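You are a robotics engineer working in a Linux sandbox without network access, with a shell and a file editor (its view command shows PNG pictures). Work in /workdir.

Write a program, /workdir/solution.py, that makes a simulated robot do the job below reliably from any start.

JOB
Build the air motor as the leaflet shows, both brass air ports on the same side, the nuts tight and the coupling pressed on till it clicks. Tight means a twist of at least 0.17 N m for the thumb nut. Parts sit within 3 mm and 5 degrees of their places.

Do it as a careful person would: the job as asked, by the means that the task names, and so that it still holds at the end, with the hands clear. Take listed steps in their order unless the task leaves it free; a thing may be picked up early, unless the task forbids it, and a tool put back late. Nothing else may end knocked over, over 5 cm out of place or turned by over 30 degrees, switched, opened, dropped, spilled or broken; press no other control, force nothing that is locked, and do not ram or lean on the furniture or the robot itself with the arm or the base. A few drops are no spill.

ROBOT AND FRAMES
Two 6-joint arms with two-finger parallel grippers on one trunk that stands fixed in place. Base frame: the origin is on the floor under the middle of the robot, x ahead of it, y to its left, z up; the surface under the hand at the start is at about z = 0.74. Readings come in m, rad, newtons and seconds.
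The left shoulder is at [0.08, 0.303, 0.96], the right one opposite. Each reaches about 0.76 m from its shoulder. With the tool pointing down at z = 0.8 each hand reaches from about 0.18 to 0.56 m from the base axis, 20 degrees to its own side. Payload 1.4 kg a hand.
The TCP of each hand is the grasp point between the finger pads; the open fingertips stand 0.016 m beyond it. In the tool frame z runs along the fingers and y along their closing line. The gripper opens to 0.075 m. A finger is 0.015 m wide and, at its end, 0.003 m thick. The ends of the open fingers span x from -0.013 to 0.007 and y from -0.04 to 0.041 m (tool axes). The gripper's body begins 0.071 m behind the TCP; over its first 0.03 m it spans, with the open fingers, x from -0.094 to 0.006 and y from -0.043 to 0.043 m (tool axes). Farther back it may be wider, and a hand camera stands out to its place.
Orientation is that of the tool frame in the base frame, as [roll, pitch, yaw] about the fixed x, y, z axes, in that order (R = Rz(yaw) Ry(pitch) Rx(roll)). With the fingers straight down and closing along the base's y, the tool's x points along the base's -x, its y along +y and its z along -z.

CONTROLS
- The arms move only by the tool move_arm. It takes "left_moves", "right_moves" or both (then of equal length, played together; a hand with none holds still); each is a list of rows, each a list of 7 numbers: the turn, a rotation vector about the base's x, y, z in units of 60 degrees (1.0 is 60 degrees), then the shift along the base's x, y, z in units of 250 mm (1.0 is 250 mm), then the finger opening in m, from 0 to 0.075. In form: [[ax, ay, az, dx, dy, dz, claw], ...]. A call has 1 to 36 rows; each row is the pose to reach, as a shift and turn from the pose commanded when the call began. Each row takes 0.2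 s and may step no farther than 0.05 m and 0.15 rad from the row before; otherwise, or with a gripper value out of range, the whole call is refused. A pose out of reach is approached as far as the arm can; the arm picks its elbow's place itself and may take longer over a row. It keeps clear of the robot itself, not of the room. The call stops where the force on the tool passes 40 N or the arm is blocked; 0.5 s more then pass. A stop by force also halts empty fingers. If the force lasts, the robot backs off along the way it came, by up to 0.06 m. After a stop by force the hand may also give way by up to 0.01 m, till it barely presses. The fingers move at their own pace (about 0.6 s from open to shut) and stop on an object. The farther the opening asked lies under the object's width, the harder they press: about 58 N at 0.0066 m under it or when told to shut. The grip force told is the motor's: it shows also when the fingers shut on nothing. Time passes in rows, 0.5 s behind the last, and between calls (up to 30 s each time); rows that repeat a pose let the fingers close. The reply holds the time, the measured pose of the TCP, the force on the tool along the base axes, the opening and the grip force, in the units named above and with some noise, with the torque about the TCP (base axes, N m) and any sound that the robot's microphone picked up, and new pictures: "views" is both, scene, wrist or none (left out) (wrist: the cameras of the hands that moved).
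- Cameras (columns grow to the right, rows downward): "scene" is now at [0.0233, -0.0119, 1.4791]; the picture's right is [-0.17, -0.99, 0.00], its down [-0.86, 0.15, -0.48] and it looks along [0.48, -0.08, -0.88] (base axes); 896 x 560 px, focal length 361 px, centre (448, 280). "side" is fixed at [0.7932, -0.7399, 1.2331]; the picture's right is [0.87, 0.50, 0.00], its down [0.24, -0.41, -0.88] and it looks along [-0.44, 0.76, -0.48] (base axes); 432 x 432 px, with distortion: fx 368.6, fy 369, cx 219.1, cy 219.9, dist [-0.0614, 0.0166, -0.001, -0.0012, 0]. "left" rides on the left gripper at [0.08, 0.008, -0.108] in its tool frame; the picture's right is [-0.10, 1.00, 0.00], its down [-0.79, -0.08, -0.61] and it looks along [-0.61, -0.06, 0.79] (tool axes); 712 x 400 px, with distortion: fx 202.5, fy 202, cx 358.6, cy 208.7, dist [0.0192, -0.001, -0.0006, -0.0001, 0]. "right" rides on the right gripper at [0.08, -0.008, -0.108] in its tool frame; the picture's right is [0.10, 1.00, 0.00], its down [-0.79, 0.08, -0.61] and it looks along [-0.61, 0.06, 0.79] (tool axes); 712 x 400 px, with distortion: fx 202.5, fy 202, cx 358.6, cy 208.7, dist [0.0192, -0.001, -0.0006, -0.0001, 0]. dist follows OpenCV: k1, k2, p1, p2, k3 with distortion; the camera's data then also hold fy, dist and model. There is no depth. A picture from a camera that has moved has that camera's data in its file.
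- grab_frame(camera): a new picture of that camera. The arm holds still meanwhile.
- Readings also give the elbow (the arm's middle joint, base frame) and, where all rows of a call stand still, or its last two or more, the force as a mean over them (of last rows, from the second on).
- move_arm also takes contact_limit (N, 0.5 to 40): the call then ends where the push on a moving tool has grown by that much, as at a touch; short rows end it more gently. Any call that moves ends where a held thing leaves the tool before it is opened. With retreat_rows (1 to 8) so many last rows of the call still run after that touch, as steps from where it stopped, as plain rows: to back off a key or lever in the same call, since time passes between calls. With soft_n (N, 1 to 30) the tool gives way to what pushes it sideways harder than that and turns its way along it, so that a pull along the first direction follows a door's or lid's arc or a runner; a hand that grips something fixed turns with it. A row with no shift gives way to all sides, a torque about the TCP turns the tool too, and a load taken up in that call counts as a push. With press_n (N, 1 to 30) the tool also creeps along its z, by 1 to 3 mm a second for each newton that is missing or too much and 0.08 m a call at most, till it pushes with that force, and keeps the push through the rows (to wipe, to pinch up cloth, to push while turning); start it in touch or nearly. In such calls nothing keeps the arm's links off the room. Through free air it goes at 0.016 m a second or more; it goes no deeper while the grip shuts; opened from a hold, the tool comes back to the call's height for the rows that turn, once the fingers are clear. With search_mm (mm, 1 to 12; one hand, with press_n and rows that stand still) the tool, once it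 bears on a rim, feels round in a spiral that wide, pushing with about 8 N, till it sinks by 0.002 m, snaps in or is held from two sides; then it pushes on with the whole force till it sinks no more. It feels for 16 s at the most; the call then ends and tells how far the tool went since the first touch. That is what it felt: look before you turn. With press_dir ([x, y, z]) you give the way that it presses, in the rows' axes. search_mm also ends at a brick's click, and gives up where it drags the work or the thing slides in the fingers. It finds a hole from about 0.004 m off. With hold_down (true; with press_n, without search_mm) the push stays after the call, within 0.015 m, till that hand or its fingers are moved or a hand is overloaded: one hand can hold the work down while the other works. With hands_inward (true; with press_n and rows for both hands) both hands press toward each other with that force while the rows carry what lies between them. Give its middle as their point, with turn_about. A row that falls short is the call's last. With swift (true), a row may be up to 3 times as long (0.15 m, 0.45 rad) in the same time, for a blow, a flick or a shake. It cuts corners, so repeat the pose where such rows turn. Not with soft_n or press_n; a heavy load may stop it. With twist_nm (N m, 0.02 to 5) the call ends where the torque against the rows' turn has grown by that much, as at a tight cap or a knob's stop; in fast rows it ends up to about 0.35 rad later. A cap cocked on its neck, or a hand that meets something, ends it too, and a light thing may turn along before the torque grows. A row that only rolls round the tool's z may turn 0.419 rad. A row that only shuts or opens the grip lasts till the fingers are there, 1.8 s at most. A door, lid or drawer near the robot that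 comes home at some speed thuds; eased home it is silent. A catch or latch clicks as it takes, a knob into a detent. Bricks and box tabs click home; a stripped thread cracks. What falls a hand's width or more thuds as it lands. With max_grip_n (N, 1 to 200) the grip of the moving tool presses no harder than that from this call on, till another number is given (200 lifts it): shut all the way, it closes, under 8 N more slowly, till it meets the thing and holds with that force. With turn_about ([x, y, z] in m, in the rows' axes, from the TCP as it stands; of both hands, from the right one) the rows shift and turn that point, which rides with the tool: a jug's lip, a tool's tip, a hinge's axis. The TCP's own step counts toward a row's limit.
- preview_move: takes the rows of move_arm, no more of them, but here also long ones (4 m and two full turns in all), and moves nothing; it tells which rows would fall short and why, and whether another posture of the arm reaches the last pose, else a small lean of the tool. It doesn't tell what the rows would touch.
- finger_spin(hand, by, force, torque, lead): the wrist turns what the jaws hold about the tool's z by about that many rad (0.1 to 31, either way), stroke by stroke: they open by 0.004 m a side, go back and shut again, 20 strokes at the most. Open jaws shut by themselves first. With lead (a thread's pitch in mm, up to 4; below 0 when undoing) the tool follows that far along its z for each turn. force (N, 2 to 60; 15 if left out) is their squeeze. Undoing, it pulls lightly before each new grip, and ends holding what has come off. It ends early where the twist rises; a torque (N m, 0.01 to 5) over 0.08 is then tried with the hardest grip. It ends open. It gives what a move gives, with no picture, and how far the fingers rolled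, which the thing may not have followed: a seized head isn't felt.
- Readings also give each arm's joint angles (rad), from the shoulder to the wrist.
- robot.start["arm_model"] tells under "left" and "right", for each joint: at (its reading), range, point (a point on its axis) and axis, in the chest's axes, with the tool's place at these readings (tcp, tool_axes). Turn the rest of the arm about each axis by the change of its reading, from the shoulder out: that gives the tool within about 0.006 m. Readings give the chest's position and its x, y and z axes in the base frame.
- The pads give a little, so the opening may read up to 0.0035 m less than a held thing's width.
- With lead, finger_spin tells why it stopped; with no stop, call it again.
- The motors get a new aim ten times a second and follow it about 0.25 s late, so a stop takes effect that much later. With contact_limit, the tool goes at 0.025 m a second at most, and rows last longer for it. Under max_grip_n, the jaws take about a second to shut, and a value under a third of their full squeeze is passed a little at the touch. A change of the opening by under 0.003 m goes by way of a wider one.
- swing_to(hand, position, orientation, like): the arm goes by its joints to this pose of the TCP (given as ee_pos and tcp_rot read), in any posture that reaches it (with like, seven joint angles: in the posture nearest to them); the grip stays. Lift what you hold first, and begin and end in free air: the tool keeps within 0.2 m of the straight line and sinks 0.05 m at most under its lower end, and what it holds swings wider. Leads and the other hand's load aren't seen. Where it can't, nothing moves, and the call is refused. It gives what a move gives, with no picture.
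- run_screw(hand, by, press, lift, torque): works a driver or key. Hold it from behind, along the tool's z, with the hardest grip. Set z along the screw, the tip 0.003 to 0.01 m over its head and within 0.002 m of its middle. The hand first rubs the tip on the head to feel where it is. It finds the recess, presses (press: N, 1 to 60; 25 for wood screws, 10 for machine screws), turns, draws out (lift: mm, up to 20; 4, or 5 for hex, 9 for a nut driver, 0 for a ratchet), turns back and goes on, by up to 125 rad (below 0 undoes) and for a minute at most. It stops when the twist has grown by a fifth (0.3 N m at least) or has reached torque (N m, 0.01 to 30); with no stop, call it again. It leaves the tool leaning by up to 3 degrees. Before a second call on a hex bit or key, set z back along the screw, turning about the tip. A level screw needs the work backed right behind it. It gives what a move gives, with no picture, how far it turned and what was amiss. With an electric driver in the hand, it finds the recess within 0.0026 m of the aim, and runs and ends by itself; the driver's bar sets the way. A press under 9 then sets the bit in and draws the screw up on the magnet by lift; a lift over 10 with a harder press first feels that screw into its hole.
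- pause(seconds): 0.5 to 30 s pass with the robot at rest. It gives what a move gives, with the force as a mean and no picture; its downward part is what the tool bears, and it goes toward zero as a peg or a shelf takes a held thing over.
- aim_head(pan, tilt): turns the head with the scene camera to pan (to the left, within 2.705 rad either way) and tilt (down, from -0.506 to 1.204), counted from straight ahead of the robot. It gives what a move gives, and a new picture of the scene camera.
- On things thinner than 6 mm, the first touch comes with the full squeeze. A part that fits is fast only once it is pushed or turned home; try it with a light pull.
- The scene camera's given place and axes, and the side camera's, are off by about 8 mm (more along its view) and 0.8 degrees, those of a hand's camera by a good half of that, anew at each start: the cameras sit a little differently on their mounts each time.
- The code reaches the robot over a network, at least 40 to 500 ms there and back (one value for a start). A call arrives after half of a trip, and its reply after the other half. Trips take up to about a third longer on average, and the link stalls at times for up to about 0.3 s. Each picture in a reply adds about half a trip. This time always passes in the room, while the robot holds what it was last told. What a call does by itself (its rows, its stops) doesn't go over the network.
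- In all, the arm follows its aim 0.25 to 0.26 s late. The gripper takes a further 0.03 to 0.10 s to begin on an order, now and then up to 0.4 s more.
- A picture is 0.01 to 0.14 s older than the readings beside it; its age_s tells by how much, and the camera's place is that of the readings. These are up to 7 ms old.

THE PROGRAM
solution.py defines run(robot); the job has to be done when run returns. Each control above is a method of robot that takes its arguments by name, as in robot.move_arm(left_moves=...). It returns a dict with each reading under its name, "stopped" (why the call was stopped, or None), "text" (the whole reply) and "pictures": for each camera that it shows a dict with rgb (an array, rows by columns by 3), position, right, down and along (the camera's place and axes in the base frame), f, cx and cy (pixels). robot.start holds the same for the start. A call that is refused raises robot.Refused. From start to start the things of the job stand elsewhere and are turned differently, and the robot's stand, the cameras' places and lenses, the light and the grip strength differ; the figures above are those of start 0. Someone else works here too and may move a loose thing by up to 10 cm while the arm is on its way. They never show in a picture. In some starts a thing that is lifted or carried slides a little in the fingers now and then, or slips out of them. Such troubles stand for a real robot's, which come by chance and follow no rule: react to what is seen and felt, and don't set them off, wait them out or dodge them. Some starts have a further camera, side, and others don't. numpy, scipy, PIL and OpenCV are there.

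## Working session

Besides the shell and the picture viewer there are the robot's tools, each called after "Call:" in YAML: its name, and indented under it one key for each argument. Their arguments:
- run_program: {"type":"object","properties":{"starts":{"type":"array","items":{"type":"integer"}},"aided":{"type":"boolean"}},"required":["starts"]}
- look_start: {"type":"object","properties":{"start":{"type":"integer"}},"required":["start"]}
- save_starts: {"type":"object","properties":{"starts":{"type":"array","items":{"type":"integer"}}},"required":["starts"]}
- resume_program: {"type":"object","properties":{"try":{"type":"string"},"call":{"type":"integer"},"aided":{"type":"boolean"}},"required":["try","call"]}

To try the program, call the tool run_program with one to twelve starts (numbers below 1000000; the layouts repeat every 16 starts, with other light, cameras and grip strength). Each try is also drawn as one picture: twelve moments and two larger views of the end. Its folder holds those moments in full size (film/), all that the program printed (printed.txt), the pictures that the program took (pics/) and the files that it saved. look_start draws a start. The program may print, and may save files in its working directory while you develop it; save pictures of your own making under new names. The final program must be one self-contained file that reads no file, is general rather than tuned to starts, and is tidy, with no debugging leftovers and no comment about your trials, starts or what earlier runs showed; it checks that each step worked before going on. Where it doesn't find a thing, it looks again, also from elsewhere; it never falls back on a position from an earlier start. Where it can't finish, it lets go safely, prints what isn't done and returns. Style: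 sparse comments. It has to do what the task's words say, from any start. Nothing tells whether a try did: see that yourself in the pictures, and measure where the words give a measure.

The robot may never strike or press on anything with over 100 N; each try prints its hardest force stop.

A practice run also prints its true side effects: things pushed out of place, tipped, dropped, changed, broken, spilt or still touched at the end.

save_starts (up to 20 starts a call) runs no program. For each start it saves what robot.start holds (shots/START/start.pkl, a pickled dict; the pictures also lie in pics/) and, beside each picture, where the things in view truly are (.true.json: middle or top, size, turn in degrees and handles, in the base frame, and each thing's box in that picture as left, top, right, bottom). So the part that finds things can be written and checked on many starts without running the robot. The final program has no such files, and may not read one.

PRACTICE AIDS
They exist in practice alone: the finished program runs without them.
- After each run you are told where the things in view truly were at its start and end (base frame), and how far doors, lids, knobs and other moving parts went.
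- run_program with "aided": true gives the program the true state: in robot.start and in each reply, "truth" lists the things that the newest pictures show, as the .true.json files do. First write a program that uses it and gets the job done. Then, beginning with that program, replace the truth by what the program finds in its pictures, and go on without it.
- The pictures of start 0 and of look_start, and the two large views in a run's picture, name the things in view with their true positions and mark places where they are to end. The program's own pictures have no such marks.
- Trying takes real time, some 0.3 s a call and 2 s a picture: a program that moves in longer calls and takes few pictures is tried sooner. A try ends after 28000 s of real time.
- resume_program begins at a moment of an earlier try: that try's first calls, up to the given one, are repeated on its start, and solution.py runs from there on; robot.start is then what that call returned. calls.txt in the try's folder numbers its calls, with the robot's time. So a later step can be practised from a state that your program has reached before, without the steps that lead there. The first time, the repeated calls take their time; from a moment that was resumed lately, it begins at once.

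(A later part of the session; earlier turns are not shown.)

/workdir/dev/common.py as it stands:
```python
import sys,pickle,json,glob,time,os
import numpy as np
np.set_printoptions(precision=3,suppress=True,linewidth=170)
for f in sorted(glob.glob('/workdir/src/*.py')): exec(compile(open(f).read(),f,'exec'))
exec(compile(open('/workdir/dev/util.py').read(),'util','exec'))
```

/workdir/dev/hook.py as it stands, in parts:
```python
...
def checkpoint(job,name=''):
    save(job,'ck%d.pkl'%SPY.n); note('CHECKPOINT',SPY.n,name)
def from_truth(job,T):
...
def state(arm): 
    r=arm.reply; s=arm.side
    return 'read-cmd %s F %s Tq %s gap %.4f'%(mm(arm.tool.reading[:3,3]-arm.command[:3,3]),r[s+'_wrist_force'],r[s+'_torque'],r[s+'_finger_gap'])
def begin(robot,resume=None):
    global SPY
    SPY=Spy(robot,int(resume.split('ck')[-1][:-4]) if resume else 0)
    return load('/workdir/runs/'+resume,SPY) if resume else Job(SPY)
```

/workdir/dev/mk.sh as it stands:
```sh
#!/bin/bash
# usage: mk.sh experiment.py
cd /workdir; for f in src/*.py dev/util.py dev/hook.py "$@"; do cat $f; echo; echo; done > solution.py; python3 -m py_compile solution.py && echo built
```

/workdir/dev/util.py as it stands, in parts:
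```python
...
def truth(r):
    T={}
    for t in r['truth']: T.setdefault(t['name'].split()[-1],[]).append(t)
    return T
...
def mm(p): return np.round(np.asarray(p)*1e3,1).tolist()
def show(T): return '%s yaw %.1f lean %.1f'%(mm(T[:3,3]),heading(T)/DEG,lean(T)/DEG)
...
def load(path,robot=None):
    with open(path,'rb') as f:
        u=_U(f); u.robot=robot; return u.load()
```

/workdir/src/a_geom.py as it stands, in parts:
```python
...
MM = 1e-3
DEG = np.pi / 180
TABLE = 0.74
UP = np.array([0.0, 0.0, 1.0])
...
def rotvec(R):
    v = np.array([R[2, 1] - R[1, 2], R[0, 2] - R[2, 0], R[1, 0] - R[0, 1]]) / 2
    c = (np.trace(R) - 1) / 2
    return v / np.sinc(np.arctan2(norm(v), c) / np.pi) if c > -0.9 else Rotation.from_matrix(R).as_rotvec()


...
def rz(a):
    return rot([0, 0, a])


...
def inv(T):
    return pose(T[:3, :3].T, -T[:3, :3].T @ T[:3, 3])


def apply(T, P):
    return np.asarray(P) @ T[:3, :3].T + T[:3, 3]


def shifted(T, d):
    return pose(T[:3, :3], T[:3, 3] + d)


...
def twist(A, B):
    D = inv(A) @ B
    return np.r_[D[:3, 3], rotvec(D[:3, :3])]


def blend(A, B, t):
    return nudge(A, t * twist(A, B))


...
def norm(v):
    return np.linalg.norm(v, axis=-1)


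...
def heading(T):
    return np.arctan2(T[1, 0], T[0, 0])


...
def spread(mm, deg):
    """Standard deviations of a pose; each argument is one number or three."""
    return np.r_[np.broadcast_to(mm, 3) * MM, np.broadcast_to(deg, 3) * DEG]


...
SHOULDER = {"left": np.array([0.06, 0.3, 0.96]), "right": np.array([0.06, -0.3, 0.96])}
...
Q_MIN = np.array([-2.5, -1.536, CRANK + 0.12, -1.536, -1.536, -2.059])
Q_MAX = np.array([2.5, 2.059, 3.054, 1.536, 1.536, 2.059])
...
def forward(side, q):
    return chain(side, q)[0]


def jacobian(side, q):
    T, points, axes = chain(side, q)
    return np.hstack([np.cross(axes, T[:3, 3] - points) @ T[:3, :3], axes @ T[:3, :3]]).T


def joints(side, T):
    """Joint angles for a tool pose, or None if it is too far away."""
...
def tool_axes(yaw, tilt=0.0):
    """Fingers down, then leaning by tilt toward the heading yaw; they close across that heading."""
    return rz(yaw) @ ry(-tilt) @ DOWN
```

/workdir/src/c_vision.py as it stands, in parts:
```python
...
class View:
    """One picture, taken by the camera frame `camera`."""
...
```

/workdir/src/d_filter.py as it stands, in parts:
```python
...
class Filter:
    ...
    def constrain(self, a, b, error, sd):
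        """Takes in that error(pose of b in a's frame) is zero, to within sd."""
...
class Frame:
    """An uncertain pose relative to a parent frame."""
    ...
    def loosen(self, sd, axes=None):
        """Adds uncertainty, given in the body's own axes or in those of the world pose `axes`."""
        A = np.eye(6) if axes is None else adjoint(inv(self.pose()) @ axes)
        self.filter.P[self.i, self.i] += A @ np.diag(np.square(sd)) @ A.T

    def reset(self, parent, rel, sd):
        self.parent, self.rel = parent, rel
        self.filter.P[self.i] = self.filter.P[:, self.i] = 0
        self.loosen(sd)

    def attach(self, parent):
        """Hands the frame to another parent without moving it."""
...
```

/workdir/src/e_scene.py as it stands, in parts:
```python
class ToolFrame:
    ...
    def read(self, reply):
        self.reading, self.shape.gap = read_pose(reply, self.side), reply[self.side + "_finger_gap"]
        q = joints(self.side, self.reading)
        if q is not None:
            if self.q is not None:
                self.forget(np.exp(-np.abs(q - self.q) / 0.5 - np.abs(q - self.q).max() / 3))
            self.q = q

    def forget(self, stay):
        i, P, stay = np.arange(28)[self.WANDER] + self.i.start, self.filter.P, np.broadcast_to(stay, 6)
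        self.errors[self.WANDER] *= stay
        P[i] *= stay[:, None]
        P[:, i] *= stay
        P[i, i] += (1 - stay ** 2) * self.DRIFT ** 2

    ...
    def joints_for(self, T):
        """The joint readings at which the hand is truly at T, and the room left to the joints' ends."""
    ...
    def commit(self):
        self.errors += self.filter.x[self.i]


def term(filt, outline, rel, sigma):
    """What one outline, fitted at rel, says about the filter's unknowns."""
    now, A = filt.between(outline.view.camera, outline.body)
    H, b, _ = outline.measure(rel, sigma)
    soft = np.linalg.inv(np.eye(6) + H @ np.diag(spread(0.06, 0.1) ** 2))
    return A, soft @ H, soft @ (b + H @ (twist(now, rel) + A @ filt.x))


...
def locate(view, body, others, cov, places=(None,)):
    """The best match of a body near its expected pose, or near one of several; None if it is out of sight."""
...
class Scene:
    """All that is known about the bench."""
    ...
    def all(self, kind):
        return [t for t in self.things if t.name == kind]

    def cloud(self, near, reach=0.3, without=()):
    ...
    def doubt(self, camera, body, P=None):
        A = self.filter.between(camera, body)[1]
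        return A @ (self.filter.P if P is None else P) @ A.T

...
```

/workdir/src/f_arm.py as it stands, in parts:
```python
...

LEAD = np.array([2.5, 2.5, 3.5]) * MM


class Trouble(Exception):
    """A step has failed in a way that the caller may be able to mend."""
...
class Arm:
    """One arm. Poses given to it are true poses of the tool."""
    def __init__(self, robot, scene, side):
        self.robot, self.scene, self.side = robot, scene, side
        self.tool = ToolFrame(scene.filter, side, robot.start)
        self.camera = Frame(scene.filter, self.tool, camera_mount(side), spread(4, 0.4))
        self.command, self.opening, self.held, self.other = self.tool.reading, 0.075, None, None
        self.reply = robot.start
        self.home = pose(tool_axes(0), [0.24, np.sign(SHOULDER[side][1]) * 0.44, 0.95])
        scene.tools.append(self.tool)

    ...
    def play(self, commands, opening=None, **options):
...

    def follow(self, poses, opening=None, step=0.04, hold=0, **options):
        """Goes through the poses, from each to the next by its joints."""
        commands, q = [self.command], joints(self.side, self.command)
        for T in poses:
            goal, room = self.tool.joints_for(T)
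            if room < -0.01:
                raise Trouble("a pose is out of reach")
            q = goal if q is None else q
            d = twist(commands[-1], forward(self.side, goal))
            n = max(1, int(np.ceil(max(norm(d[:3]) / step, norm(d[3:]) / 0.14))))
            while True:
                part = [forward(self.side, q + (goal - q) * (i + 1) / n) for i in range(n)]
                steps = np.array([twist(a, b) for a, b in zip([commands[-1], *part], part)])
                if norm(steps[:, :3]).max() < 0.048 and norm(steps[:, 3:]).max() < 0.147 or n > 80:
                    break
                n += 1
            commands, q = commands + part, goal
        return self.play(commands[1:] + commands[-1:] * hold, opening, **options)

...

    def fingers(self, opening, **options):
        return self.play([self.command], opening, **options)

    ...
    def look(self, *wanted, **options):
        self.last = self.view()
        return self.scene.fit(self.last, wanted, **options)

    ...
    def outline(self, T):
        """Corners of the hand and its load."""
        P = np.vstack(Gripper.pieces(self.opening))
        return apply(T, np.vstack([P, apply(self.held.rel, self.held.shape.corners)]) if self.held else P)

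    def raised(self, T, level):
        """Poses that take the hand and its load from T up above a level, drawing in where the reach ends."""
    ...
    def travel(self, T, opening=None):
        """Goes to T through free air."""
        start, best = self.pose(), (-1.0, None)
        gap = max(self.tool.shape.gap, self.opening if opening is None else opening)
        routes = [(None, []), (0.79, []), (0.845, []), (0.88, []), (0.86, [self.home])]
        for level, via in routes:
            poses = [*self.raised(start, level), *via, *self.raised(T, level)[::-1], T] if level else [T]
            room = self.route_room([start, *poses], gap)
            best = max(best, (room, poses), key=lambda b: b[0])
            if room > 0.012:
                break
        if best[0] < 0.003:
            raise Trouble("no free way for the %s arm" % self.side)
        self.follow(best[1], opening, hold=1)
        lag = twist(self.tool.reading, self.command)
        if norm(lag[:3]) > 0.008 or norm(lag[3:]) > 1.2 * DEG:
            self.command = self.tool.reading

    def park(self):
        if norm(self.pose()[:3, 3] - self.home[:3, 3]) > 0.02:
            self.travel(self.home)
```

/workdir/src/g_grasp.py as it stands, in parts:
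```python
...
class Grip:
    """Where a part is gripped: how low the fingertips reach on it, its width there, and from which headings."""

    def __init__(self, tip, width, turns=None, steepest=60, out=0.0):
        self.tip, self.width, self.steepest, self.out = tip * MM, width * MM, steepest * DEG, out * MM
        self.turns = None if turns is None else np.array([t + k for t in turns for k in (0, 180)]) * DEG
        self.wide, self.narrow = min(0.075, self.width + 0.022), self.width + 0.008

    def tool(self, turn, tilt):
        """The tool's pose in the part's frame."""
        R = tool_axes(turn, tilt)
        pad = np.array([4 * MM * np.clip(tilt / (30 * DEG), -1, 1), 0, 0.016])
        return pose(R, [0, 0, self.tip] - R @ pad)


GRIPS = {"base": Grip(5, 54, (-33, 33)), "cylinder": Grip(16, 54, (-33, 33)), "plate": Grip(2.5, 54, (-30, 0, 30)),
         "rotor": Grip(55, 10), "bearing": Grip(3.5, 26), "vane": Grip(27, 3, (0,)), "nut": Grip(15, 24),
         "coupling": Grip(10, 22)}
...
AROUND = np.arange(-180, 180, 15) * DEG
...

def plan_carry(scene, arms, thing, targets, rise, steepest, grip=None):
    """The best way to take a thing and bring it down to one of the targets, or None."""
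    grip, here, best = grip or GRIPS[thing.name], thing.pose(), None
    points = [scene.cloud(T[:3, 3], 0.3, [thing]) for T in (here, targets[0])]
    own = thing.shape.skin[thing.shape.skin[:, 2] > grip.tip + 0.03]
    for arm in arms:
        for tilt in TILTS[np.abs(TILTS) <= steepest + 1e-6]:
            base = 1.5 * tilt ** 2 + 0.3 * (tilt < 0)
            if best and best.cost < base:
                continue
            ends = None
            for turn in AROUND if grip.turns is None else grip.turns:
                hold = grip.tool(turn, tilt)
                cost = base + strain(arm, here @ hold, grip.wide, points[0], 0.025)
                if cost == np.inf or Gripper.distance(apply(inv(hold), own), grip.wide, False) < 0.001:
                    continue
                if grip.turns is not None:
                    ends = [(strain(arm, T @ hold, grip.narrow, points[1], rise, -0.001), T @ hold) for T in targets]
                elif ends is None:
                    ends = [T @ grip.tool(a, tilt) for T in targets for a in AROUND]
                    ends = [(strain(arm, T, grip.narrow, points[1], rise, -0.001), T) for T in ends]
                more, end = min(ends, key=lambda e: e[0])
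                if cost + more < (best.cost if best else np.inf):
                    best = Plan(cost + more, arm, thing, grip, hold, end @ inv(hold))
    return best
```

```bash
cd /workdir && python3 - <<'E'
import re
s=open('src/f_arm.py').read()
s=s.replace('''LEAD = np.array([2.5, 2.5, 3.5]) * MM
''','''STIFFNESS = np.array([80, 80, 80, 40, 10, 10])
STICK = 2.4 * MM
''')
s=s.replace('''        self.reply = robot.start
''','''        self.reply, self.load, self.trim = robot.start, 0.0, np.zeros(3)
''')
a=s.index('    def follow('); b=s.index('    def fingers(')
s=s[:a]+'''    def aim(self, T, push=0.0):
        """The joint command that holds the hand at T under its load while it pushes down."""
        q, room = self.tool.joints_for(T)
        if room < -0.01:
            raise Trouble("a pose is out of reach")
        force = (self.load - push) * T[2, :3]
        point = apply(self.held.rel, self.held.shape.middle) if self.held else np.array([0, 0, 0.016])
        return q + jacobian(self.side, q).T @ np.r_[force, np.cross(point, force)] / STIFFNESS

    def follow(self, poses, opening=None, step=0.04, hold=0, push=0.0, **options):
        """Goes through the poses, from each to the next by its joints."""
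        commands, q = [self.command], joints(self.side, self.command)
        for T in poses:
            goal = np.clip(self.aim(T, push), Q_MIN - [0, 0, 0.06, 0, 0, 0], Q_MAX)
            q = goal if q is None else q
            d = twist(commands[-1], forward(self.side, goal))
            n = max(1, int(np.ceil(max(norm(d[:3]) / step, norm(d[3:]) / 0.14))))
            while True:
                part = [forward(self.side, q + (goal - q) * (i + 1) / n) for i in range(n)]
                steps = np.array([twist(a, b) for a, b in zip([commands[-1], *part], part)])
                if norm(steps[:, :3]).max() < 0.048 and norm(steps[:, 3:]).max() < 0.147 or n > 80:
                    break
                n += 1
            commands, q = commands + part, goal
        return self.play(commands[1:] + commands[-1:] * hold, opening, **options)

    def line(self, T, opening=None, step=0.02, **options):
        start = self.pose()
        n = max(1, int(np.ceil(norm(T[:3, 3] - start[:3, 3]) / step)))
        return self.follow([blend(start, T, (i + 1) / n) for i in range(n)], opening, **options)

    def miss(self, T):
        return T[:3, 3] - self.pose()[:3, 3]

    def sink(self, T, gain=0.0, **options):
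        """A step down to T. The joints stick, so the command leads by the trim, which is learnt in free air."""
        self.line(shifted(T, self.trim), **options)
        self.trim = np.clip(self.trim + gain * self.miss(T), -0.012, 0.012)
        return self.miss(T)

    def resync(self, T):
        """Having come to T in free air, takes any large miss as an error in the remembered command."""
        error = forward(self.side, self.tool.joints_for(T)[0]) @ inv(self.tool.reading)
        if norm(self.miss(T)) > 0.007 or norm(rotvec(error[:3, :3])) > 1.5 * DEG:
            self.command = inv(error) @ self.command
            return True
        return False

'''+s[b:]
a=s.index('        self.follow(best[1], opening, hold=1)'); b=s.index('    def park(')
s=s[:a]+'''        self.follow(best[1], opening, hold=1)
        self.trim = -STICK * UP
        if self.resync(T):
            self.follow([T])

'''+s[b:]
open('src/f_arm.py','w').write(s)

s=open('src/g_grasp.py').read()
s=s.replace('''    def __init__(self, tip, width, turns=None, steepest=60, out=0.0):
        self.tip, self.width, self.steepest, self.out = tip * MM, width * MM, steepest * DEG, out * MM
''','''    def __init__(self, tip, width, turns=None, back=0.0):
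        self.tip, self.width, self.back = tip * MM, width * MM, back * MM
''')
s=s.replace('''        return pose(R, [0, 0, self.tip] - R @ pad)''','''        return pose(R, rz(turn) @ [-self.back, 0, self.tip] - R @ pad)''')
s=s.replace('''"bearing": Grip(3.5, 26), "vane": Grip(27, 3, (0,))''','''"bearing": Grip(3.5, 26), "vane": Grip(28, 3, (0,), 1.5)''')
s=s.replace('''TILTS = ''','''WEIGHTS = {"base": 4.0, "cylinder": 3.0, "plate": 2.5, "rotor": 2.5, "bearing": 0.2, "vane": 0.0, "nut": 0.4, "coupling": 0.3}
TILTS = ''')
s=s.replace('''def plan_carry(scene, arms, thing, targets, rise, steepest, grip=None):''','''def plan_carry(scene, arms, thing, targets, rise, tilts=(-15, 60), grip=None):''')
s=s.replace('''TILTS[np.abs(TILTS) <= steepest + 1e-6]''','''TILTS[(TILTS >= tilts[0] * DEG) & (TILTS <= tilts[1] * DEG)]''')
open('src/g_grasp.py','w').write(s)
E
cat > src/h_job.py <<'E'
# ---------------------------------------------------------------- the job

def note(*words):
    pass


class Seat:
    """Where a part belongs on another. Heights over it: where the part first meets something, and is let go."""

    def __init__(self, on, place, entry, release=0.0, tilts=(-15, 30), turn=0.0):
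        self.on, self.rel = on, pose(rz(turn), np.array(place) * MM)
        self.entry, self.release, self.tilts = entry * MM, release * MM, tilts

    def pose(self):
        return self.on.pose() @ self.rel

    def targets(self, thing, height=0.0):
        period = thing.shape.period or 2 * np.pi
        return [self.pose() @ pose(rz(a), UP * height) for a in np.arange(0, 2 * np.pi - 0.01, period)]


class Job:
    def __init__(self, robot):
        self.robot, self.scene = robot, Scene()
        self.filter = self.scene.filter
        self.left, self.right = self.arms = [Arm(robot, self.scene, side) for side in SHOULDER]
        self.left.other, self.right.other = self.right, self.left
        self.world = Frame(self.filter, None, np.eye(4), np.zeros(6))
        self.built = []
        for arm in self.arms:
            match = locate(View(robot.start["pictures"][arm.side], arm.camera), arm.tool, [],
                           self.scene.doubt(arm.camera, arm.tool))
            self.filter.commit([term(self.filter, match.outline, match.rel, 1)])

    # ------------------------------------------------------------ taking and leaving

    def come_to(self, plan):
        """Brings the open fingers round a thing."""
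        arm, thing, grip = plan.arm, plan.thing, plan.grip
        arm.other.park()

        def goal(height=0.0):
            return shifted(thing.pose() @ plan.hold, UP * height)

        top = apply(thing.pose(), thing.shape.corners)[:, 2].max()
        arm.travel(arm.raised(goal(), max(top + 0.02, arm.outline(goal())[:, 2].min() + 0.045))[-1], grip.wide)
        if thing not in arm.look(thing):
            raise Trouble("the %s is not where it was" % thing.name)
        arm.follow([*arm.raised(goal(0.02), arm.outline(arm.pose())[:, 2].min() - 0.01)[::-1], goal(0.02)])
        arm.sink(goal(0.012), 0.8)
        arm.look(thing)
        arm.sink(goal(0.004), 0.7)
        note("  at grip", mm(arm.sink(goal())))
        arm.look(thing)

    def pick(self, plan):
        arm, thing, grip = plan.arm, plan.thing, plan.grip
        self.come_to(plan)
        gap = arm.fingers(0)[arm.side + "_finger_gap"]
        note("closed", gap, arm.reply[arm.side + "_finger_force"])
        self.clasp(arm, thing, grip)
        arm.load = WEIGHTS[thing.name]
        path = arm.raised(arm.pose(), arm.outline(arm.pose())[:, 2].min() + 0.025)
        arm.follow(path, step=0.015)
        note("  lifted", thing.name, mm(arm.miss(path[-1])), state(arm))
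        arm.look(thing)

    def clasp(self, arm, thing, grip):
        thing.attach(arm.tool)
        arm.held = thing
        thing.loosen(spread([0.4, 2, 0.3], [2, 0.7, 2]), arm.pose())
        arm.tool.forget(0.7)
        point = [0, 0, grip.tip + 0.004]
        self.filter.constrain(arm.tool, thing, lambda T: [apply(T, point)[1], T[1, 2]], [0.2 * MM, 0.4 * DEG])
        if thing.name == "vane":
            self.filter.constrain(arm.tool, thing, lambda T: T[1, 0], 0.3 * DEG)

    def release(self, arm, opening):
        thing, arm.held, arm.load = arm.held, None, 0.0
        thing.attach(self.world)
        arm.fingers(opening)
        arm.tool.forget(0.7)
        return thing

    def stand(self, thing, level=TABLE):
        """Takes in that a thing stands upright on a level."""
        thing.loosen(spread([1, 1, 3], [3, 3, 1.5]))
        self.filter.constrain(self.world, thing, lambda T: [T[2, 3] - level, T[2, 0], T[2, 1]], [0.05 * MM, 1e-3, 1e-3])

    def back_off(self, arm, height=0.03):
        path = arm.raised(arm.pose(), arm.outline(arm.pose())[:, 2].min() + height)
        arm.follow(path, step=0.02)
        arm.resync(path[-1])

    def set_down(self, plan):
        arm, thing = plan.arm, plan.thing

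        def goal(height):
            return shifted(plan.target, UP * height) @ inv(thing.rel)

        arm.travel(goal(0.02))
        arm.look(thing)
        arm.sink(goal(0.008), 0.8)
        arm.sink(goal(0.001))
        arm.sink(goal(-0.001), push=arm.load, step=0.005)
        note("  set down", mm(arm.miss(goal(0))), state(arm))
        self.release(arm, plan.grip.wide)
        self.stand(thing)
        self.back_off(arm)
        arm.look(thing)

    def free_spots(self, without, near, avoid=0.0):
        """Places on the bench that both hands reach from above, the roomiest first."""
        P = self.scene.cloud(np.array([0.3, 0, TABLE]), 0.5, without)[::3, :2]
        spots = np.array([(x, y) for x in np.arange(0.24, 0.42, 0.02) for y in np.arange(-0.16, 0.161, 0.02)])
        far = np.max([norm(spots - s[:2]) for s in SHOULDER.values()], 0)
        room = np.array([norm(P - s).min() for s in spots])
        score = np.minimum(room, 0.11) - 0.1 * norm(spots - near) - 2 * np.maximum(far - 0.41 - avoid, 0)
        return [np.r_[s, TABLE] for s in spots[np.argsort(-score)]]

    def fetch(self, thing, targets, rise, tilts):
        """Takes a thing so that it can be put on one of the targets, moving it nearer first if need be."""
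        for _ in range(3):
            plan = plan_carry(self.scene, self.arms, thing, targets(), rise, tilts)
            if plan:
                note("PLAN", thing.name, plan.arm.side, "%.2f" % plan.cost, show(thing.pose() @ plan.hold), show(plan.target @ plan.hold))
                self.pick(plan)
                return plan
            spot = self.free_spots([thing], [0.34, 0], 0.03)[0]
            turns = AROUND[::2] if thing.shape.period else [0]
            plan = plan_carry(self.scene, self.arms, thing, [pose(rz(a), spot) for a in turns], 0.025)
            if not plan:
                break
            note("RELAY", thing.name, plan.arm.side, "%.2f" % plan.cost, show(thing.pose() @ plan.hold), show(plan.target @ plan.hold))
            self.pick(plan)
            self.set_down(plan)
        raise Trouble("no hand can take the %s" % thing.name)

    # ------------------------------------------------------------ fitting parts

    def place_base(self):
        base = self.base = self.scene.all("base")[0]
        spot = self.free_spots([base], [0.3, 0])[0]
        vanes = np.mean([v.pose()[:3, 3] for v in self.scene.all("vane")], 0)
        away = spot - min(SHOULDER.values(), key=lambda s: norm(s - vanes))
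        yaw = np.arctan2(away[1], away[0]) + np.pi / 2
        self.set_down(self.fetch(base, lambda: [pose(rz(yaw + a * DEG), spot) for a in (0, -10, 10)], 0.025, (-15, 60)))
        self.built = [base]

    def over(self, plan, seat, height, offset=(0, 0)):
        """The tool's pose that holds the part at a height over its seat."""
        return seat.pose() @ plan.turn @ pose(None, [*offset, height]) @ inv(plan.thing.rel)

    def height(self, thing, seat):
        return (inv(seat.pose()) @ thing.pose())[2, 3]

    def carry_to(self, thing, seat):
        plan = self.fetch(thing, lambda: seat.targets(thing, seat.release), seat.entry - seat.release + 0.02, seat.tilts)
        plan.turn = pose(rz(heading(inv(seat.pose()) @ plan.target)))
        top = max(apply(t.pose(), t.shape.corners)[:, 2].max() for t in self.built)
        arm = plan.arm
        arm.travel(arm.raised(self.over(plan, seat, seat.entry + 0.02), top + 0.012)[-1] if top + 0.012 > seat.pose()[2, 3] + seat.entry + 0.02 else self.over(plan, seat, seat.entry + 0.02))
        arm.look(thing, *self.built)
        return plan

    def enter(self, plan, seat, entry, depth, offsets=((0, 0),) * 4, start=0.012):
        """Lines the part up over an opening and lets it in by depth. Says whether it went in."""
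        arm, thing = plan.arm, plan.thing
        for offset in offsets:
            def goal(height):
                return self.over(plan, seat, entry + height, offset)

            arm.line(goal(start + 0.004))
            arm.sink(goal(start - 0.003), 0.8)
            arm.sink(goal(0.005), 0.6)
            arm.look(thing, *self.built)
            arm.sink(goal(0.003), 0.5)
            for height in (0.0018, 0.0012, 0.0007):
                miss = arm.sink(goal(height), 0.5)
                if norm(miss[:2]) < 0.45 * MM:
                    break
            after = arm.sink(goal(-depth), step=0.002)
            note("ENTER", thing.name, mm(offset), "before", mm(miss), "after", mm(after), "h %.1f" % (self.height(thing, seat) * 1e3), state(arm))
            if self.height(thing, seat) < entry - min(0.6 * depth, 0.004):
                return True
            start = 0.011
            self.base.loosen(spread([0.3, 0.3, 0], [0, 0, 0.3]))
            thing.loosen(spread(0.3, 1))
        return False

    def seat(self, thing, seat, turn, sd):
        thing.reset(seat.on, seat.rel @ turn, sd)
        self.built.append(thing)

    def inspect(self, arm, thing, seat):
        """The part's pose over its seat, as the hand's camera sees it."""
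        self.base.loosen(spread([0.7, 0.7, 0], [0, 0, 0.7]))
        thing.loosen(spread([0.3, 0.3, 3], [2, 2, 0]))
        found = arm.look(thing, *self.built)
        T = inv(seat.pose()) @ thing.pose()
        note("INSPECT", thing.name, thing in found, show(T))
        return T

    def press(self, arm, T, force, opening):
        """Pushes with the fingertips, which touch at the tool pose T."""
        arm.line(shifted(T, UP * 0.012), opening)
        arm.trim = -STICK * UP
        arm.sink(shifted(T, UP * 0.006), 0.8)
        for push in np.linspace(0, force, 4):
            miss = arm.sink(T, push=push, step=0.01)
            note("  press", push, mm(miss), state(arm))
        arm.sink(T)

    def fit_bearing(self, thing, seat):
        plan = self.carry_to(thing, seat)
        arm = plan.arm
        if seat.entry > 0.01 and not self.enter(plan, seat, seat.entry, 0.006):
            raise Trouble("the bearing does not go on the shaft")
        if seat.entry > 0.01:
            arm.sink(self.over(plan, seat, 0.009), step=0.004)
            arm.sink(self.over(plan, seat, 0.002), step=0.002)
            note("  pocket", self.height(thing, seat), state(arm))
        elif not self.enter(plan, seat, 0.008, 0.0045):
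            raise Trouble("the bearing does not go in")
        arm.sink(self.over(plan, seat, 0.003), push=2)
        note("  deep", self.height(thing, seat), state(arm))
        self.release(arm, 0.034)
        self.back_off(arm, 0.015)
        self.seat(thing, seat, plan.turn, spread(0.2, 0.3))
        self.inspect(arm, thing, seat)
        R = tool_axes(heading(arm.pose()) + np.pi)
        self.press(arm, pose(R, seat.pose()[:3, 3] + UP * 0.024), 12, 0.015)
        self.back_off(arm, 0.02)
        arm.fingers(0.04)
        self.inspect(arm, thing, seat)
        thing.reset(seat.on, seat.rel @ plan.turn, spread(0.2, 0.3))

    def fit_over(self, thing, seat, sd):
        plan = self.carry_to(thing, seat)
        arm = plan.arm
        if not self.enter(plan, seat, seat.entry, 0.008):
            raise Trouble("the %s does not go on" % thing.name)
        for height in [h for h in (0.04, 0.02, 0.011, 0.004) if seat.release < h < seat.entry - 0.012] + [seat.release]:
            note("  down", height, mm(arm.sink(self.over(plan, seat, height), step=0.005)), state(arm))
        if not seat.release:
            note("  home", mm(arm.sink(self.over(plan, seat, 0), push=arm.load + 3)), state(arm))
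            arm.sink(self.over(plan, seat, 0), push=arm.load)
        self.release(arm, plan.grip.narrow)
        self.back_off(arm, 0.03)
        self.seat(thing, seat, plan.turn, sd)
        self.inspect(arm, thing, seat)
        return plan
E
cat > dev/t5.py <<'E'
def run(robot):
    job=begin(robot); sc=job.scene; from_truth(job,truth(robot.start))
    for a in job.arms:
        a.travel(pose(tool_axes(-0.5*np.sign(SHOULDER[a.side][1]),20*DEG),[0.42,0.6*SHOULDER[a.side][1],0.9])); a.look(extra=6); a.park()
    job.place_base(); checkpoint(job,'base')
    job.fit_bearing(sc.all('bearing')[0],Seat(job.base,[0,0,8],8,4)); checkpoint(job,'bearing')
    job.fit_over(sc.all('cylinder')[0],Seat(job.base,[0,0,16],66),spread([0.4,0.4,0.1],[0.1,0.1,0.7])); checkpoint(job,'cyl')
    job.fit_over(sc.all('rotor')[0],Seat(job.base,[0,0,7.5],39.5),spread([0.3,0.3,0.3],[0.5,0.5,3])); checkpoint(job,'rotor')
E
dev/mk.sh dev/t5.py
cat > dev/pl0.py <<'E'
exec(open('/workdir/dev/common.py').read())
exec(open('/workdir/dev/hook.py').read().split("def checkpoint")[1].join(['def checkpoint','']))
class Rb: pass
for k in range(16):
    r=Rb(); r.start=pickle.load(open('/workdir/shots/%d/start.pkl'%k,'rb'))
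    tr={}
    for f in glob.glob('/workdir/shots/%d/pics/*.true.json'%k):
        j=json.load(open(f)); j=j if isinstance(j,list) else j.get('things',j)
        for t in j: tr[(t['name'],tuple(np.round(t['centre'],2)))]=t
    print(k,[(t['name'].split()[-1][:3],t['centre'][:2],t['yaw']) for t in tr.values() if 'vane' not in t['name'] and 'bearing' not in t['name']],len(tr))
E
python3 dev/pl0.py
```

```text
built
0 [('bas', [0.398, -0.231], 7.0), ('cyl', [0.491, -0.011], -147.0), ('rot', [0.643, 0.226], -76.0), ('pla', [0.235, -0.333], 13.0), ('nut', [0.624, -0.144], -10.0), ('nut', [0.628, -0.325], -129.0), ('cou', [0.392, -0.086], 109.0)] 13
1 [('bas', [0.563, 0.148], -137.0), ('cyl', [0.368, 0.055], -166.0), ('rot', [0.362, 0.214], 114.0), ('pla', [0.439, -0.362], 23.0), ('nut', [0.53, 0.041], -114.0), ('nut', [0.41, -0.084], -117.0), ('cou', [0.631, 0.292], 84.0)] 13
2 [('bas', [0.485, 0.132], -140.0), ('cyl', [0.543, 0.45], -132.0), ('rot', [0.581, 0.177], -74.0), ('pla', [0.333, 0.025], -19.0), ('nut', [0.632, 0.02], 140.0), ('nut', [0.351, -0.122], 20.0), ('cou', [0.607, 0.295], -59.0)] 13
3 [('bas', [0.469, 0.176], -123.0), ('cyl', [0.357, 0.1], 72.0), ('rot', [0.384, 0.301], 124.0), ('pla', [0.501, -0.305], -34.0), ('nut', [0.411, -0.13], 176.0), ('nut', [0.505, -0.138], -20.0), ('cou', [0.759, 0.297], 156.0)] 13
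4 [('bas', [0.547, 0.023], 19.0), ('cyl', [0.367, 0.156], -72.0), ('rot', [0.381, 0.283], 139.0), ('pla', [0.427, -0.051], -164.0), ('nut', [0.436, -0.251], -169.0), ('nut', [0.267, -0.066], -32.0), ('cou', [0.41, 0.346], 3.0)] 13
5 [('bas', [0.408, 0.246], 79.0), ('cyl', [0.303, 0.403], -7.0), ('rot', [0.26, 0.231], -134.0), ('pla', [0.334, 0.122], 117.0), ('nut', [0.575, 0.225], -76.0), ('nut', [0.604, 0.003], 15.0), ('cou', [0.587, 0.388], -66.0)] 13
6 [('bas', [0.691, 0.292], -123.0), ('cyl', [0.451, 0.045], -160.0), ('rot', [0.433, 0.223], 90.0), ('pla', [0.267, -0.016], 77.0), ('nut', [0.334, -0.184], 69.0), ('nut', [0.587, -0.335], -92.0), ('cou', [0.338, 0.042], -179.0)] 13
7 [('bas', [0.504, -0.004], -161.0), ('cyl', [0.542, 0.105], -1.0), ('rot', [0.362, 0.329], 73.0), ('pla', [0.409, -0.201], -102.0), ('nut', [0.477, -0.291], 66.0), ('nut', [0.617, -0.362], 103.0), ('cou', [0.686, 0.227], -179.0)] 13
8 [('bas', [0.423, 0.248], 56.0), ('cyl', [0.426, -0.067], -51.0), ('rot', [0.537, 0.116], -54.0), ('pla', [0.414, -0.292], -35.0), ('nut', [0.627, -0.122], -146.0), ('nut', [0.5, -0.207], -168.0), ('cou', [0.364, 0.063], 130.0)] 13
9 [('bas', [0.583, -0.276], 114.0), ('cyl', [0.368, -0.187], -91.0), ('rot', [0.589, 0.004], -167.0), ('pla', [0.437, -0.417], 158.0), ('nut', [0.257, -0.292], -161.0), ('nut', [0.464, -0.099], 123.0), ('cou', [0.423, 0.04], 1.0)] 13
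10 [('bas', [0.415, 0.008], -118.0), ('cyl', [0.325, 0.196], -126.0), ('rot', [0.487, 0.294], -174.0), ('pla', [0.461, 0.124], -92.0), ('nut', [0.561, -0.199], -33.0), ('nut', [0.634, 0.186], -35.0), ('cou', [0.42, 0.217], 22.0), ('lea', [0.633, 0.397], -44.0)] 14
11 [('bas', [0.386, -0.144], -15.0), ('cyl', [0.433, 0.088], -44.0), ('rot', [0.532, 0.09], 129.0), ('pla', [0.609, -0.336], 78.0), ('nut', [0.364, -0.392], -43.0), ('nut', [0.472, -0.001], -87.0), ('cou', [0.341, 0.37], 110.0)] 13
12 [('bas', [0.499, 0.009], -44.0), ('cyl', [0.289, 0.104], 127.0), ('rot', [0.39, 0.257], -169.0), ('pla', [0.421, -0.207], -56.0), ('nut', [0.587, -0.023], 18.0), ('nut', [0.584, -0.184], -39.0), ('cou', [0.397, 0.091], 20.0)] 13
13 [('bas', [0.522, 0.094], -121.0), ('cyl', [0.413, 0.268], -79.0), ('rot', [0.623, 0.336], 121.0), ('pla', [0.315, -0.152], -126.0), ('nut', [0.588, -0.206], 85.0), ('nut', [0.58, -0.113], 32.0), ('cou', [0.303, 0.168], 154.0)] 13
14 [('bas', [0.496, 0.078], 125.0), ('cyl', [0.322, 0.198], -87.0), ('rot', [0.427, 0.269], 119.0), ('pla', [0.345, 0.081], -9.0), ('nut', [0.434, -0.06], 4.0), ('nut', [0.453, -0.181], 11.0), ('cou', [0.617, 0.253], 119.0)] 13
15 [('bas', [0.503, 0.047], -1.0), ('cyl', [0.39, 0.286], 170.0), ('rot', [0.43, 0.401], -75.0), ('pla', [0.377, -0.01], -18.0), ('nut', [0.382, -0.079], -178.0), ('nut', [0.604, -0.136], 94.0), ('cou', [0.463, 0.218], 100.0)] 13
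```

Call:
run_program:
  starts: [12,0,2,9]
  aided: true

```text
start 12: the program crashed; ended at 94 s after 74 calls; force stops 0; side effects: vm base is still touched; vm bearing0 is still touched; picture: runs/011_start12/film.png
truly, at the start (base frame, m): motor base middle [0.499, 0.009, 0.781], turned -44.0 degrees; motor cylinder middle [0.289, 0.104, 0.76], turned 127.0 degrees; slotted rotor middle [0.39, 0.257, 0.779], turned -169.0 degrees; end plate middle [0.421, -0.207, 0.747], turned -56.0 degrees; ball bearing middle [0.525, 0.195, 0.77], turned -90.0 degrees; ball bearing middle [0.525, 0.146, 0.77], turned -91.0 degrees; fibre vane middle [0.52, -0.15, 0.765], turned 0.0 degrees; fibre vane middle [0.52, -0.19, 0.765], turned 0.0 degrees; fibre vane middle [0.52, -0.23, 0.765], turned 0.0 degrees; fibre vane middle [0.52, -0.27, 0.765], turned 0.0 degrees; thumb nut middle [0.587, -0.023, 0.753], turned 18.0 degrees; thumb nut middle [0.584, -0.184, 0.753], turned -39.0 degrees; drive coupling middle [0.397, 0.091, 0.756], turned 20.0 degrees
truly, at the end (base frame, m): motor base middle [0.282, -0.04, 0.781], turned 130.0 degrees; motor cylinder middle [0.289, 0.104, 0.76], turned 127.0 degrees; slotted rotor middle [0.39, 0.257, 0.779], turned -169.0 degrees; end plate middle [0.421, -0.207, 0.747], turned -56.0 degrees; ball bearing middle [0.28, -0.04, 0.76], turned -80.0 degrees; ball bearing middle [0.525, 0.146, 0.77], turned -91.0 degrees; fibre vane middle [0.52, -0.15, 0.765], turned 0.0 degrees; fibre vane middle [0.52, -0.19, 0.765], turned 0.0 degrees; fibre vane middle [0.52, -0.23, 0.765], turned 0.0 degrees; fibre vane middle [0.52, -0.27, 0.765], turned 0.0 degrees; thumb nut middle [0.587, -0.023, 0.753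], turned 18.0 degrees; thumb nut middle [0.584, -0.184, 0.753], turned -39.0 degrees; drive coupling middle [0.397, 0.091, 0.756], turned 20.0 degrees
Traceback (most recent call last):
  File "solution.py", line 1491, in run
    job.fit_bearing(sc.all('bearing')[0],Seat(job.base,[0,0,8],8,4)); checkpoint(job,'bearing')
    ~~~~~~~~~~~~~~~^^^^^^^^^^^^^^^^^^^^^^^^^^^^^^^^^^^^^^^^^^^^^^^^^
  File "solution.py", line 1367, in fit_bearing
    raise Trouble("the bearing does not go in")
<run_path>.Trouble: the bearing does not go in

start 0: the program crashed; ended at 89 s after 72 calls; force stops 0; side effects: vm base is still touched; vm bearing0 is still touched; picture: runs/011_start0/film.png
truly, at the start (base frame, m): motor base middle [0.398, -0.231, 0.781], turned 7.0 degrees; motor cylinder middle [0.491, -0.011, 0.76], turned -147.0 degrees; slotted rotor middle [0.643, 0.226, 0.779], turned -76.0 degrees; end plate middle [0.235, -0.333, 0.747], turned 13.0 degrees; ball bearing middle [0.525, 0.145, 0.77], turned -90.0 degrees; ball bearing middle [0.525, 0.095, 0.77], turned -90.0 degrees; fibre vane middle [0.52, -0.2, 0.765], turned 0.0 degrees; fibre vane middle [0.52, -0.24, 0.765], turned 0.0 degrees; fibre vane middle [0.52, -0.28, 0.765], turned 0.0 degrees; fibre vane middle [0.52, -0.32, 0.765], turned 0.0 degrees; thumb nut middle [0.624, -0.144, 0.753], turned -10.0 degrees; thumb nut middle [0.628, -0.325, 0.753], turned -129.0 degrees; drive coupling middle [0.392, -0.086, 0.756], turned 109.0 degrees
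truly, at the end (base frame, m): motor base middle [0.302, 0.003, 0.781], turned 131.0 degrees; motor cylinder middle [0.491, -0.011, 0.76], turned -147.0 degrees; slotted rotor middle [0.643, 0.226, 0.779], turned -76.0 degrees; end plate middle [0.235, -0.333, 0.747], turned 13.0 degrees; ball bearing middle [0.301, 0.001, 0.759], turned 131.0 degrees; ball bearing middle [0.525, 0.095, 0.77], turned -90.0 degrees; fibre vane middle [0.52, -0.2, 0.765], turned 0.0 degrees; fibre vane middle [0.52, -0.24, 0.765], turned 0.0 degrees; fibre vane middle [0.52, -0.28, 0.765], turned 0.0 degrees; fibre vane middle [0.52, -0.32, 0.765], turned 0.0 degrees; thumb nut middle [0.624, -0.144, 0.753], turned -10.0 degrees; thumb nut middle [0.628, -0.325, 0.753], turned -129.0 degrees; drive coupling middle [0.392, -0.086, 0.756], turned 109.0 degrees
Traceback (most recent call last):
  File "solution.py", line 1491, in run
    job.fit_bearing(sc.all('bearing')[0],Seat(job.base,[0,0,8],8,4)); checkpoint(job,'bearing')
    ~~~~~~~~~~~~~~~^^^^^^^^^^^^^^^^^^^^^^^^^^^^^^^^^^^^^^^^^^^^^^^^^
  File "solution.py", line 1367, in fit_bearing
    raise Trouble("the bearing does not go in")
<run_path>.Trouble: the bearing does not go in

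start 2: the program crashed; ended at 83 s after 71 calls; force stops 0; side effects: vm base is still touched; vm bearing0 is still touched; picture: runs/011_start2/film.png
truly, at the start (base frame, m): motor base middle [0.485, 0.132, 0.781], turned -140.0 degrees; motor cylinder middle [0.543, 0.45, 0.76], turned -132.0 degrees; slotted rotor middle [0.581, 0.177, 0.779], turned -74.0 degrees; end plate middle [0.333, 0.025, 0.747], turned -19.0 degrees; ball bearing middle [0.525, 0.295, 0.77], turned -90.0 degrees; ball bearing middle [0.525, 0.245, 0.77], turned -90.0 degrees; fibre vane middle [0.52, -0.05, 0.765], turned 0.0 degrees; fibre vane middle [0.52, -0.09, 0.765], turned 0.0 degrees; fibre vane middle [0.52, -0.13, 0.765], turned 0.0 degrees; fibre vane middle [0.52, -0.17, 0.765], turned 0.0 degrees; thumb nut middle [0.632, 0.02, 0.753], turned 140.0 degrees; thumb nut middle [0.351, -0.122, 0.753], turned 20.0 degrees; drive coupling middle [0.607, 0.295, 0.756], turned -59.0 degrees
truly, at the end (base frame, m): motor base middle [0.243, -0.059, 0.781], turned 144.0 degrees; motor cylinder middle [0.543, 0.45, 0.76], turned -132.0 degrees; slotted rotor middle [0.581, 0.177, 0.779], turned -74.0 degrees; end plate middle [0.333, 0.025, 0.747], turned -19.0 degrees; ball bearing middle [0.243, -0.06, 0.762], turned 174.0 degrees; ball bearing middle [0.525, 0.245, 0.77], turned -90.0 degrees; fibre vane middle [0.52, -0.05, 0.765], turned 0.0 degrees; fibre vane middle [0.52, -0.09, 0.765], turned 0.0 degrees; fibre vane middle [0.52, -0.13, 0.765], turned 0.0 degrees; fibre vane middle [0.52, -0.17, 0.765], turned 0.0 degrees; thumb nut middle [0.632, 0.02, 0.753], turned 140.0 degrees; thumb nut middle [0.351, -0.122, 0.753], turned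 20.0 degrees; drive coupling middle [0.607, 0.295, 0.756], turned -59.0 degrees
Traceback (most recent call last):
  File "solution.py", line 1491, in run
    job.fit_bearing(sc.all('bearing')[0],Seat(job.base,[0,0,8],8,4)); checkpoint(job,'bearing')
    ~~~~~~~~~~~~~~~^^^^^^^^^^^^^^^^^^^^^^^^^^^^^^^^^^^^^^^^^^^^^^^^^
  File "solution.py", line 1367, in fit_bearing
    raise Trouble("the bearing does not go in")
<run_path>.Trouble: the bearing does not go in

start 9: the program crashed; ended at 128 s after 76 calls; force stops 0; side effects: vm bearing0 is still touched; vm base is still touched; picture: runs/011_start9/film.png
truly, at the start (base frame, m): motor base middle [0.583, -0.276, 0.781], turned 114.0 degrees; motor cylinder middle [0.368, -0.187, 0.76], turned -91.0 degrees; slotted rotor middle [0.589, 0.004, 0.779], turned -167.0 degrees; end plate middle [0.437, -0.417, 0.747], turned 158.0 degrees; ball bearing middle [0.53, 0.114, 0.76], turned -96.0 degrees; ball bearing middle [0.525, 0.045, 0.77], turned -90.0 degrees; fibre vane middle [0.52, -0.25, 0.765], turned 0.0 degrees; fibre vane middle [0.52, -0.29, 0.765], turned 0.0 degrees; fibre vane middle [0.52, -0.33, 0.765], turned 0.0 degrees; fibre vane middle [0.52, -0.37, 0.765], turned 0.0 degrees; thumb nut middle [0.257, -0.292, 0.753], turned -161.0 degrees; thumb nut middle [0.464, -0.099, 0.753], turned 123.0 degrees; drive coupling middle [0.423, 0.04, 0.756], turned 1.0 degrees
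truly, at the end (base frame, m): motor base middle [0.322, -0.043, 0.781], turned 122.0 degrees; motor cylinder middle [0.368, -0.187, 0.76], turned -91.0 degrees; slotted rotor middle [0.589, 0.004, 0.779], turned -167.0 degrees; end plate middle [0.437, -0.417, 0.747], turned 158.0 degrees; ball bearing middle [0.321, -0.018, 0.773], turned 163.0 degrees; ball bearing middle [0.525, 0.045, 0.77], turned -90.0 degrees; fibre vane middle [0.52, -0.25, 0.765], turned 0.0 degrees; fibre vane middle [0.52, -0.29, 0.765], turned 0.0 degrees; fibre vane middle [0.52, -0.33, 0.765], turned 0.0 degrees; fibre vane middle [0.52, -0.37, 0.765], turned 0.0 degrees; thumb nut middle [0.257, -0.292, 0.753], turned -161.0 degrees; thumb nut middle [0.464, -0.099, 0.753], turned 123.0 degrees; drive coupling middle [0.423, 0.04, 0.756], turned 1.0 degrees
Traceback (most recent call last):
  File "solution.py", line 1491, in run
    job.fit_bearing(sc.all('bearing')[0],Seat(job.base,[0,0,8],8,4)); checkpoint(job,'bearing')
    ~~~~~~~~~~~~~~~^^^^^^^^^^^^^^^^^^^^^^^^^^^^^^^^^^^^^^^^^^^^^^^^^
  File "solution.py", line 1367, in fit_bearing
    raise Trouble("the bearing does not go in")
<run_path>.Trouble: the bearing does not go in
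```

```bash
cd /workdir; cut -c1-220 runs/011_start12/dev.log
```

```text
   2    2.4   look l 0.9s cyli 0.79/0.83/1 plat 0.84/0.83/1 bear 0.81/0.52/0 bear 0.81/0.49/0 coup 0.87/0.60/0 nut 0.88/0.57/0 
   5    8.1   look r 1.1s plat 0.85/0.93/4 cyli 0.89/0.92/1 bear 0.84/0.31/0 bear 0.82/0.40/0 coup 0.91/0.65/0 roto 0.86/0.25/1 
   6   12.1 PLAN base right 0.76 [500.0, 10.1, 761.0] yaw 103.0 lean 180.0 [280.0, -40.0, 761.0] yaw -83.2 lean 180.0
   8   16.1   look r 0.6s base* 0.77/0.77/4 nut 0.92/0.40/2 nut 0.90/0.70/1 vane 0.91/0.60/0  | dbas [2.9, 5.9, 0.5, 0.6, 0.1, -0.2]
  11   19.5   look r 0.4s base* 0.74/0.52/2  | dbas [-0.8, -0.6, -0.6, -0.2, -0.0, -0.2]
  13   22.0   at grip [-1.5, -0.8, -3.3]
  14   22.0   look r 0.4s base* 0.76/0.48/2  | dbas [0.3, -0.2, 0.1, -0.1, -0.0, -0.1]
  15   24.3 closed 0.0536 55.4
  16   25.8   lifted base [-0.4, -0.9, -0.7] read-cmd [-4.7, -5.4, -17.1] F [11.5, 7.4, -3.9] Tq [0.03, 0.01, -0.02] gap 0.0536
  17   25.8   look r 0.4s base* 0.75/0.43/5  | dbas [-0.8, 0.4, -0.4, -0.3, 0.1, 0.2]
  19   32.0   look r 0.5s bear 0.90/0.33/2 bear 0.90/0.32/0 base* 0.71/0.16/0 bear 0.83/0.38/1  | dbas [0.0, -0.0, -0.1, 0.0, 0.0, 0.0]
  22   35.6   set down [0.4, -0.3, 0.5] read-cmd [1.7, 2.9, 3.2] F [0.3, -0.5, 1.7] Tq [0.06, 0.11, -0.02] gap 0.0536
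  25   37.8   look r 0.3s bear 0.90/0.34/0 base* 0.74/0.24/2 bear 0.91/0.34/0  | dbas [-0.4, 0.3, -0.0, -0.1, -0.2, 0.0]
  25   37.8 CHECKPOINT 25 base
  25   37.8 PLAN bearing left 2.57 [525.0, 195.1, 785.5] yaw 105.0 lean 180.0 [279.6, -40.5, 771.5] yaw 114.7 lean 180.0
  28   46.0   look l 0.7s cyli 0.92/0.91/3 bear* 0.78/0.59/6 bear 0.75/0.51/1 base 0.85/0.37/1  | dbea [2.3, -0.1, -1.0, 0.4, 0.3, -0.4]
  31   49.0   look l 0.7s cyli 0.88/0.91/2 bear* 0.76/0.58/1 bear 0.75/0.48/0 base 0.84/0.36/0  | dbea [0.5, -0.7, -0.3, -0.1, -0.0, -0.1]
  33   51.8   at grip [-0.6, -0.4, 0.5]
  34   51.8   look l 0.7s cyli 0.88/0.92/3 bear* 0.76/0.57/0 bear 0.73/0.46/0 base 0.84/0.36/0  | dbea [0.3, 0.7, 0.2, 0.1, -0.1, 0.0]
  35   53.9 closed 0.0247 54.8
  36   55.0   lifted bearing [1.4, -1.2, 3.8] read-cmd [-1.8, 1.2, -4.5] F [4.3, -1.4, -1.1] Tq [0.03, 0.02, 0.0] gap 0.0247
  37   55.0   look l 1.0s cyli 0.90/0.91/1 bear* 0.78/0.55/0 base 0.84/0.35/1 roto 0.78/0.45/1  | dbea [-0.2, -0.1, 0.0, 0.0, -0.1, 0.1]
  39   58.8   look l 0.6s bear* 0.78/0.52/0 coup 0.80/0.60/1 base* 0.79/0.73/2 nut 0.91/0.78/1 nut 0.88/0.69/0  | dbea [0.0, -0.0, -0.0, -0.0, 0.0, -0.0]
  43   63.0   look l 0.6s bear* 0.67/0.53/0 nut 0.90/0.81/0 base* 0.77/0.35/2 coup 0.81/0.66/1 nut 0.88/0.62/0  | dbea [-0.0, -0.0, 0.0, -0.1, 0.0, 0.0]
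  48   68.9 ENTER bearing [0.0, 0.0] before [0.6, -0.8, 0.6] after [-0.4, -0.8, -3.3] h 6.8 read-cmd [-0.2, 0.6, 5.4] F [-4.3, 6.8, 2.6] Tq [-0.03, 0.02, 0.05] gap 0.0247
  52   71.6   look l 0.4s bear* 0.64/0.52/0 nut 0.90/0.82/0 base* 0.74/0.32/2 coup 0.82/0.66/1 nut 0.86/0.64/0  | dbea [0.1, -0.1, 0.0, -0.2, -0.5, 0.0]
  56   76.4 ENTER bearing [0.0, 0.0] before [-0.1, -0.4, 0.2] after [-0.4, 0.2, -3.5] h 7.0 read-cmd [-0.2, -0.6, 5.0] F [-0.7, 1.0, 2.0] Tq [-0.1, -0.01, 0.0] gap 0.0247
  60   79.0   look l 0.7s bear* 0.68/0.53/0 nut 0.90/0.81/1 base* 0.76/0.34/2 coup 0.81/0.63/1 nut 0.88/0.62/0  | dbea [-0.1, -0.1, -0.0, -0.5, -0.1, -0.0]
  65   85.1 ENTER bearing [0.0, 0.0] before [0.7, -0.6, 0.0] after [0.3, -0.5, -3.3] h 6.8 read-cmd [0.3, 0.3, 5.6] F [-3.3, 5.8, 3.2] Tq [-0.1, -0.01, -0.01] gap 0.0247
  69   87.7   look l 0.6s bear* 0.68/0.53/0 nut 0.90/0.81/0 coup 0.77/0.62/1 base* 0.77/0.35/1 nut 0.89/0.60/0  | dbea [-0.0, -0.1, -0.0, -0.5, 0.1, -0.0]
  74   93.7 ENTER bearing [0.0, 0.0] before [0.4, -0.0, 0.2] after [0.3, -0.1, -3.9] h 7.4 read-cmd [-0.2, 0.4, 5.0] F [0.3, -0.6, 2.0] Tq [-0.05, 0.05, 0.04] gap 0.0247
```

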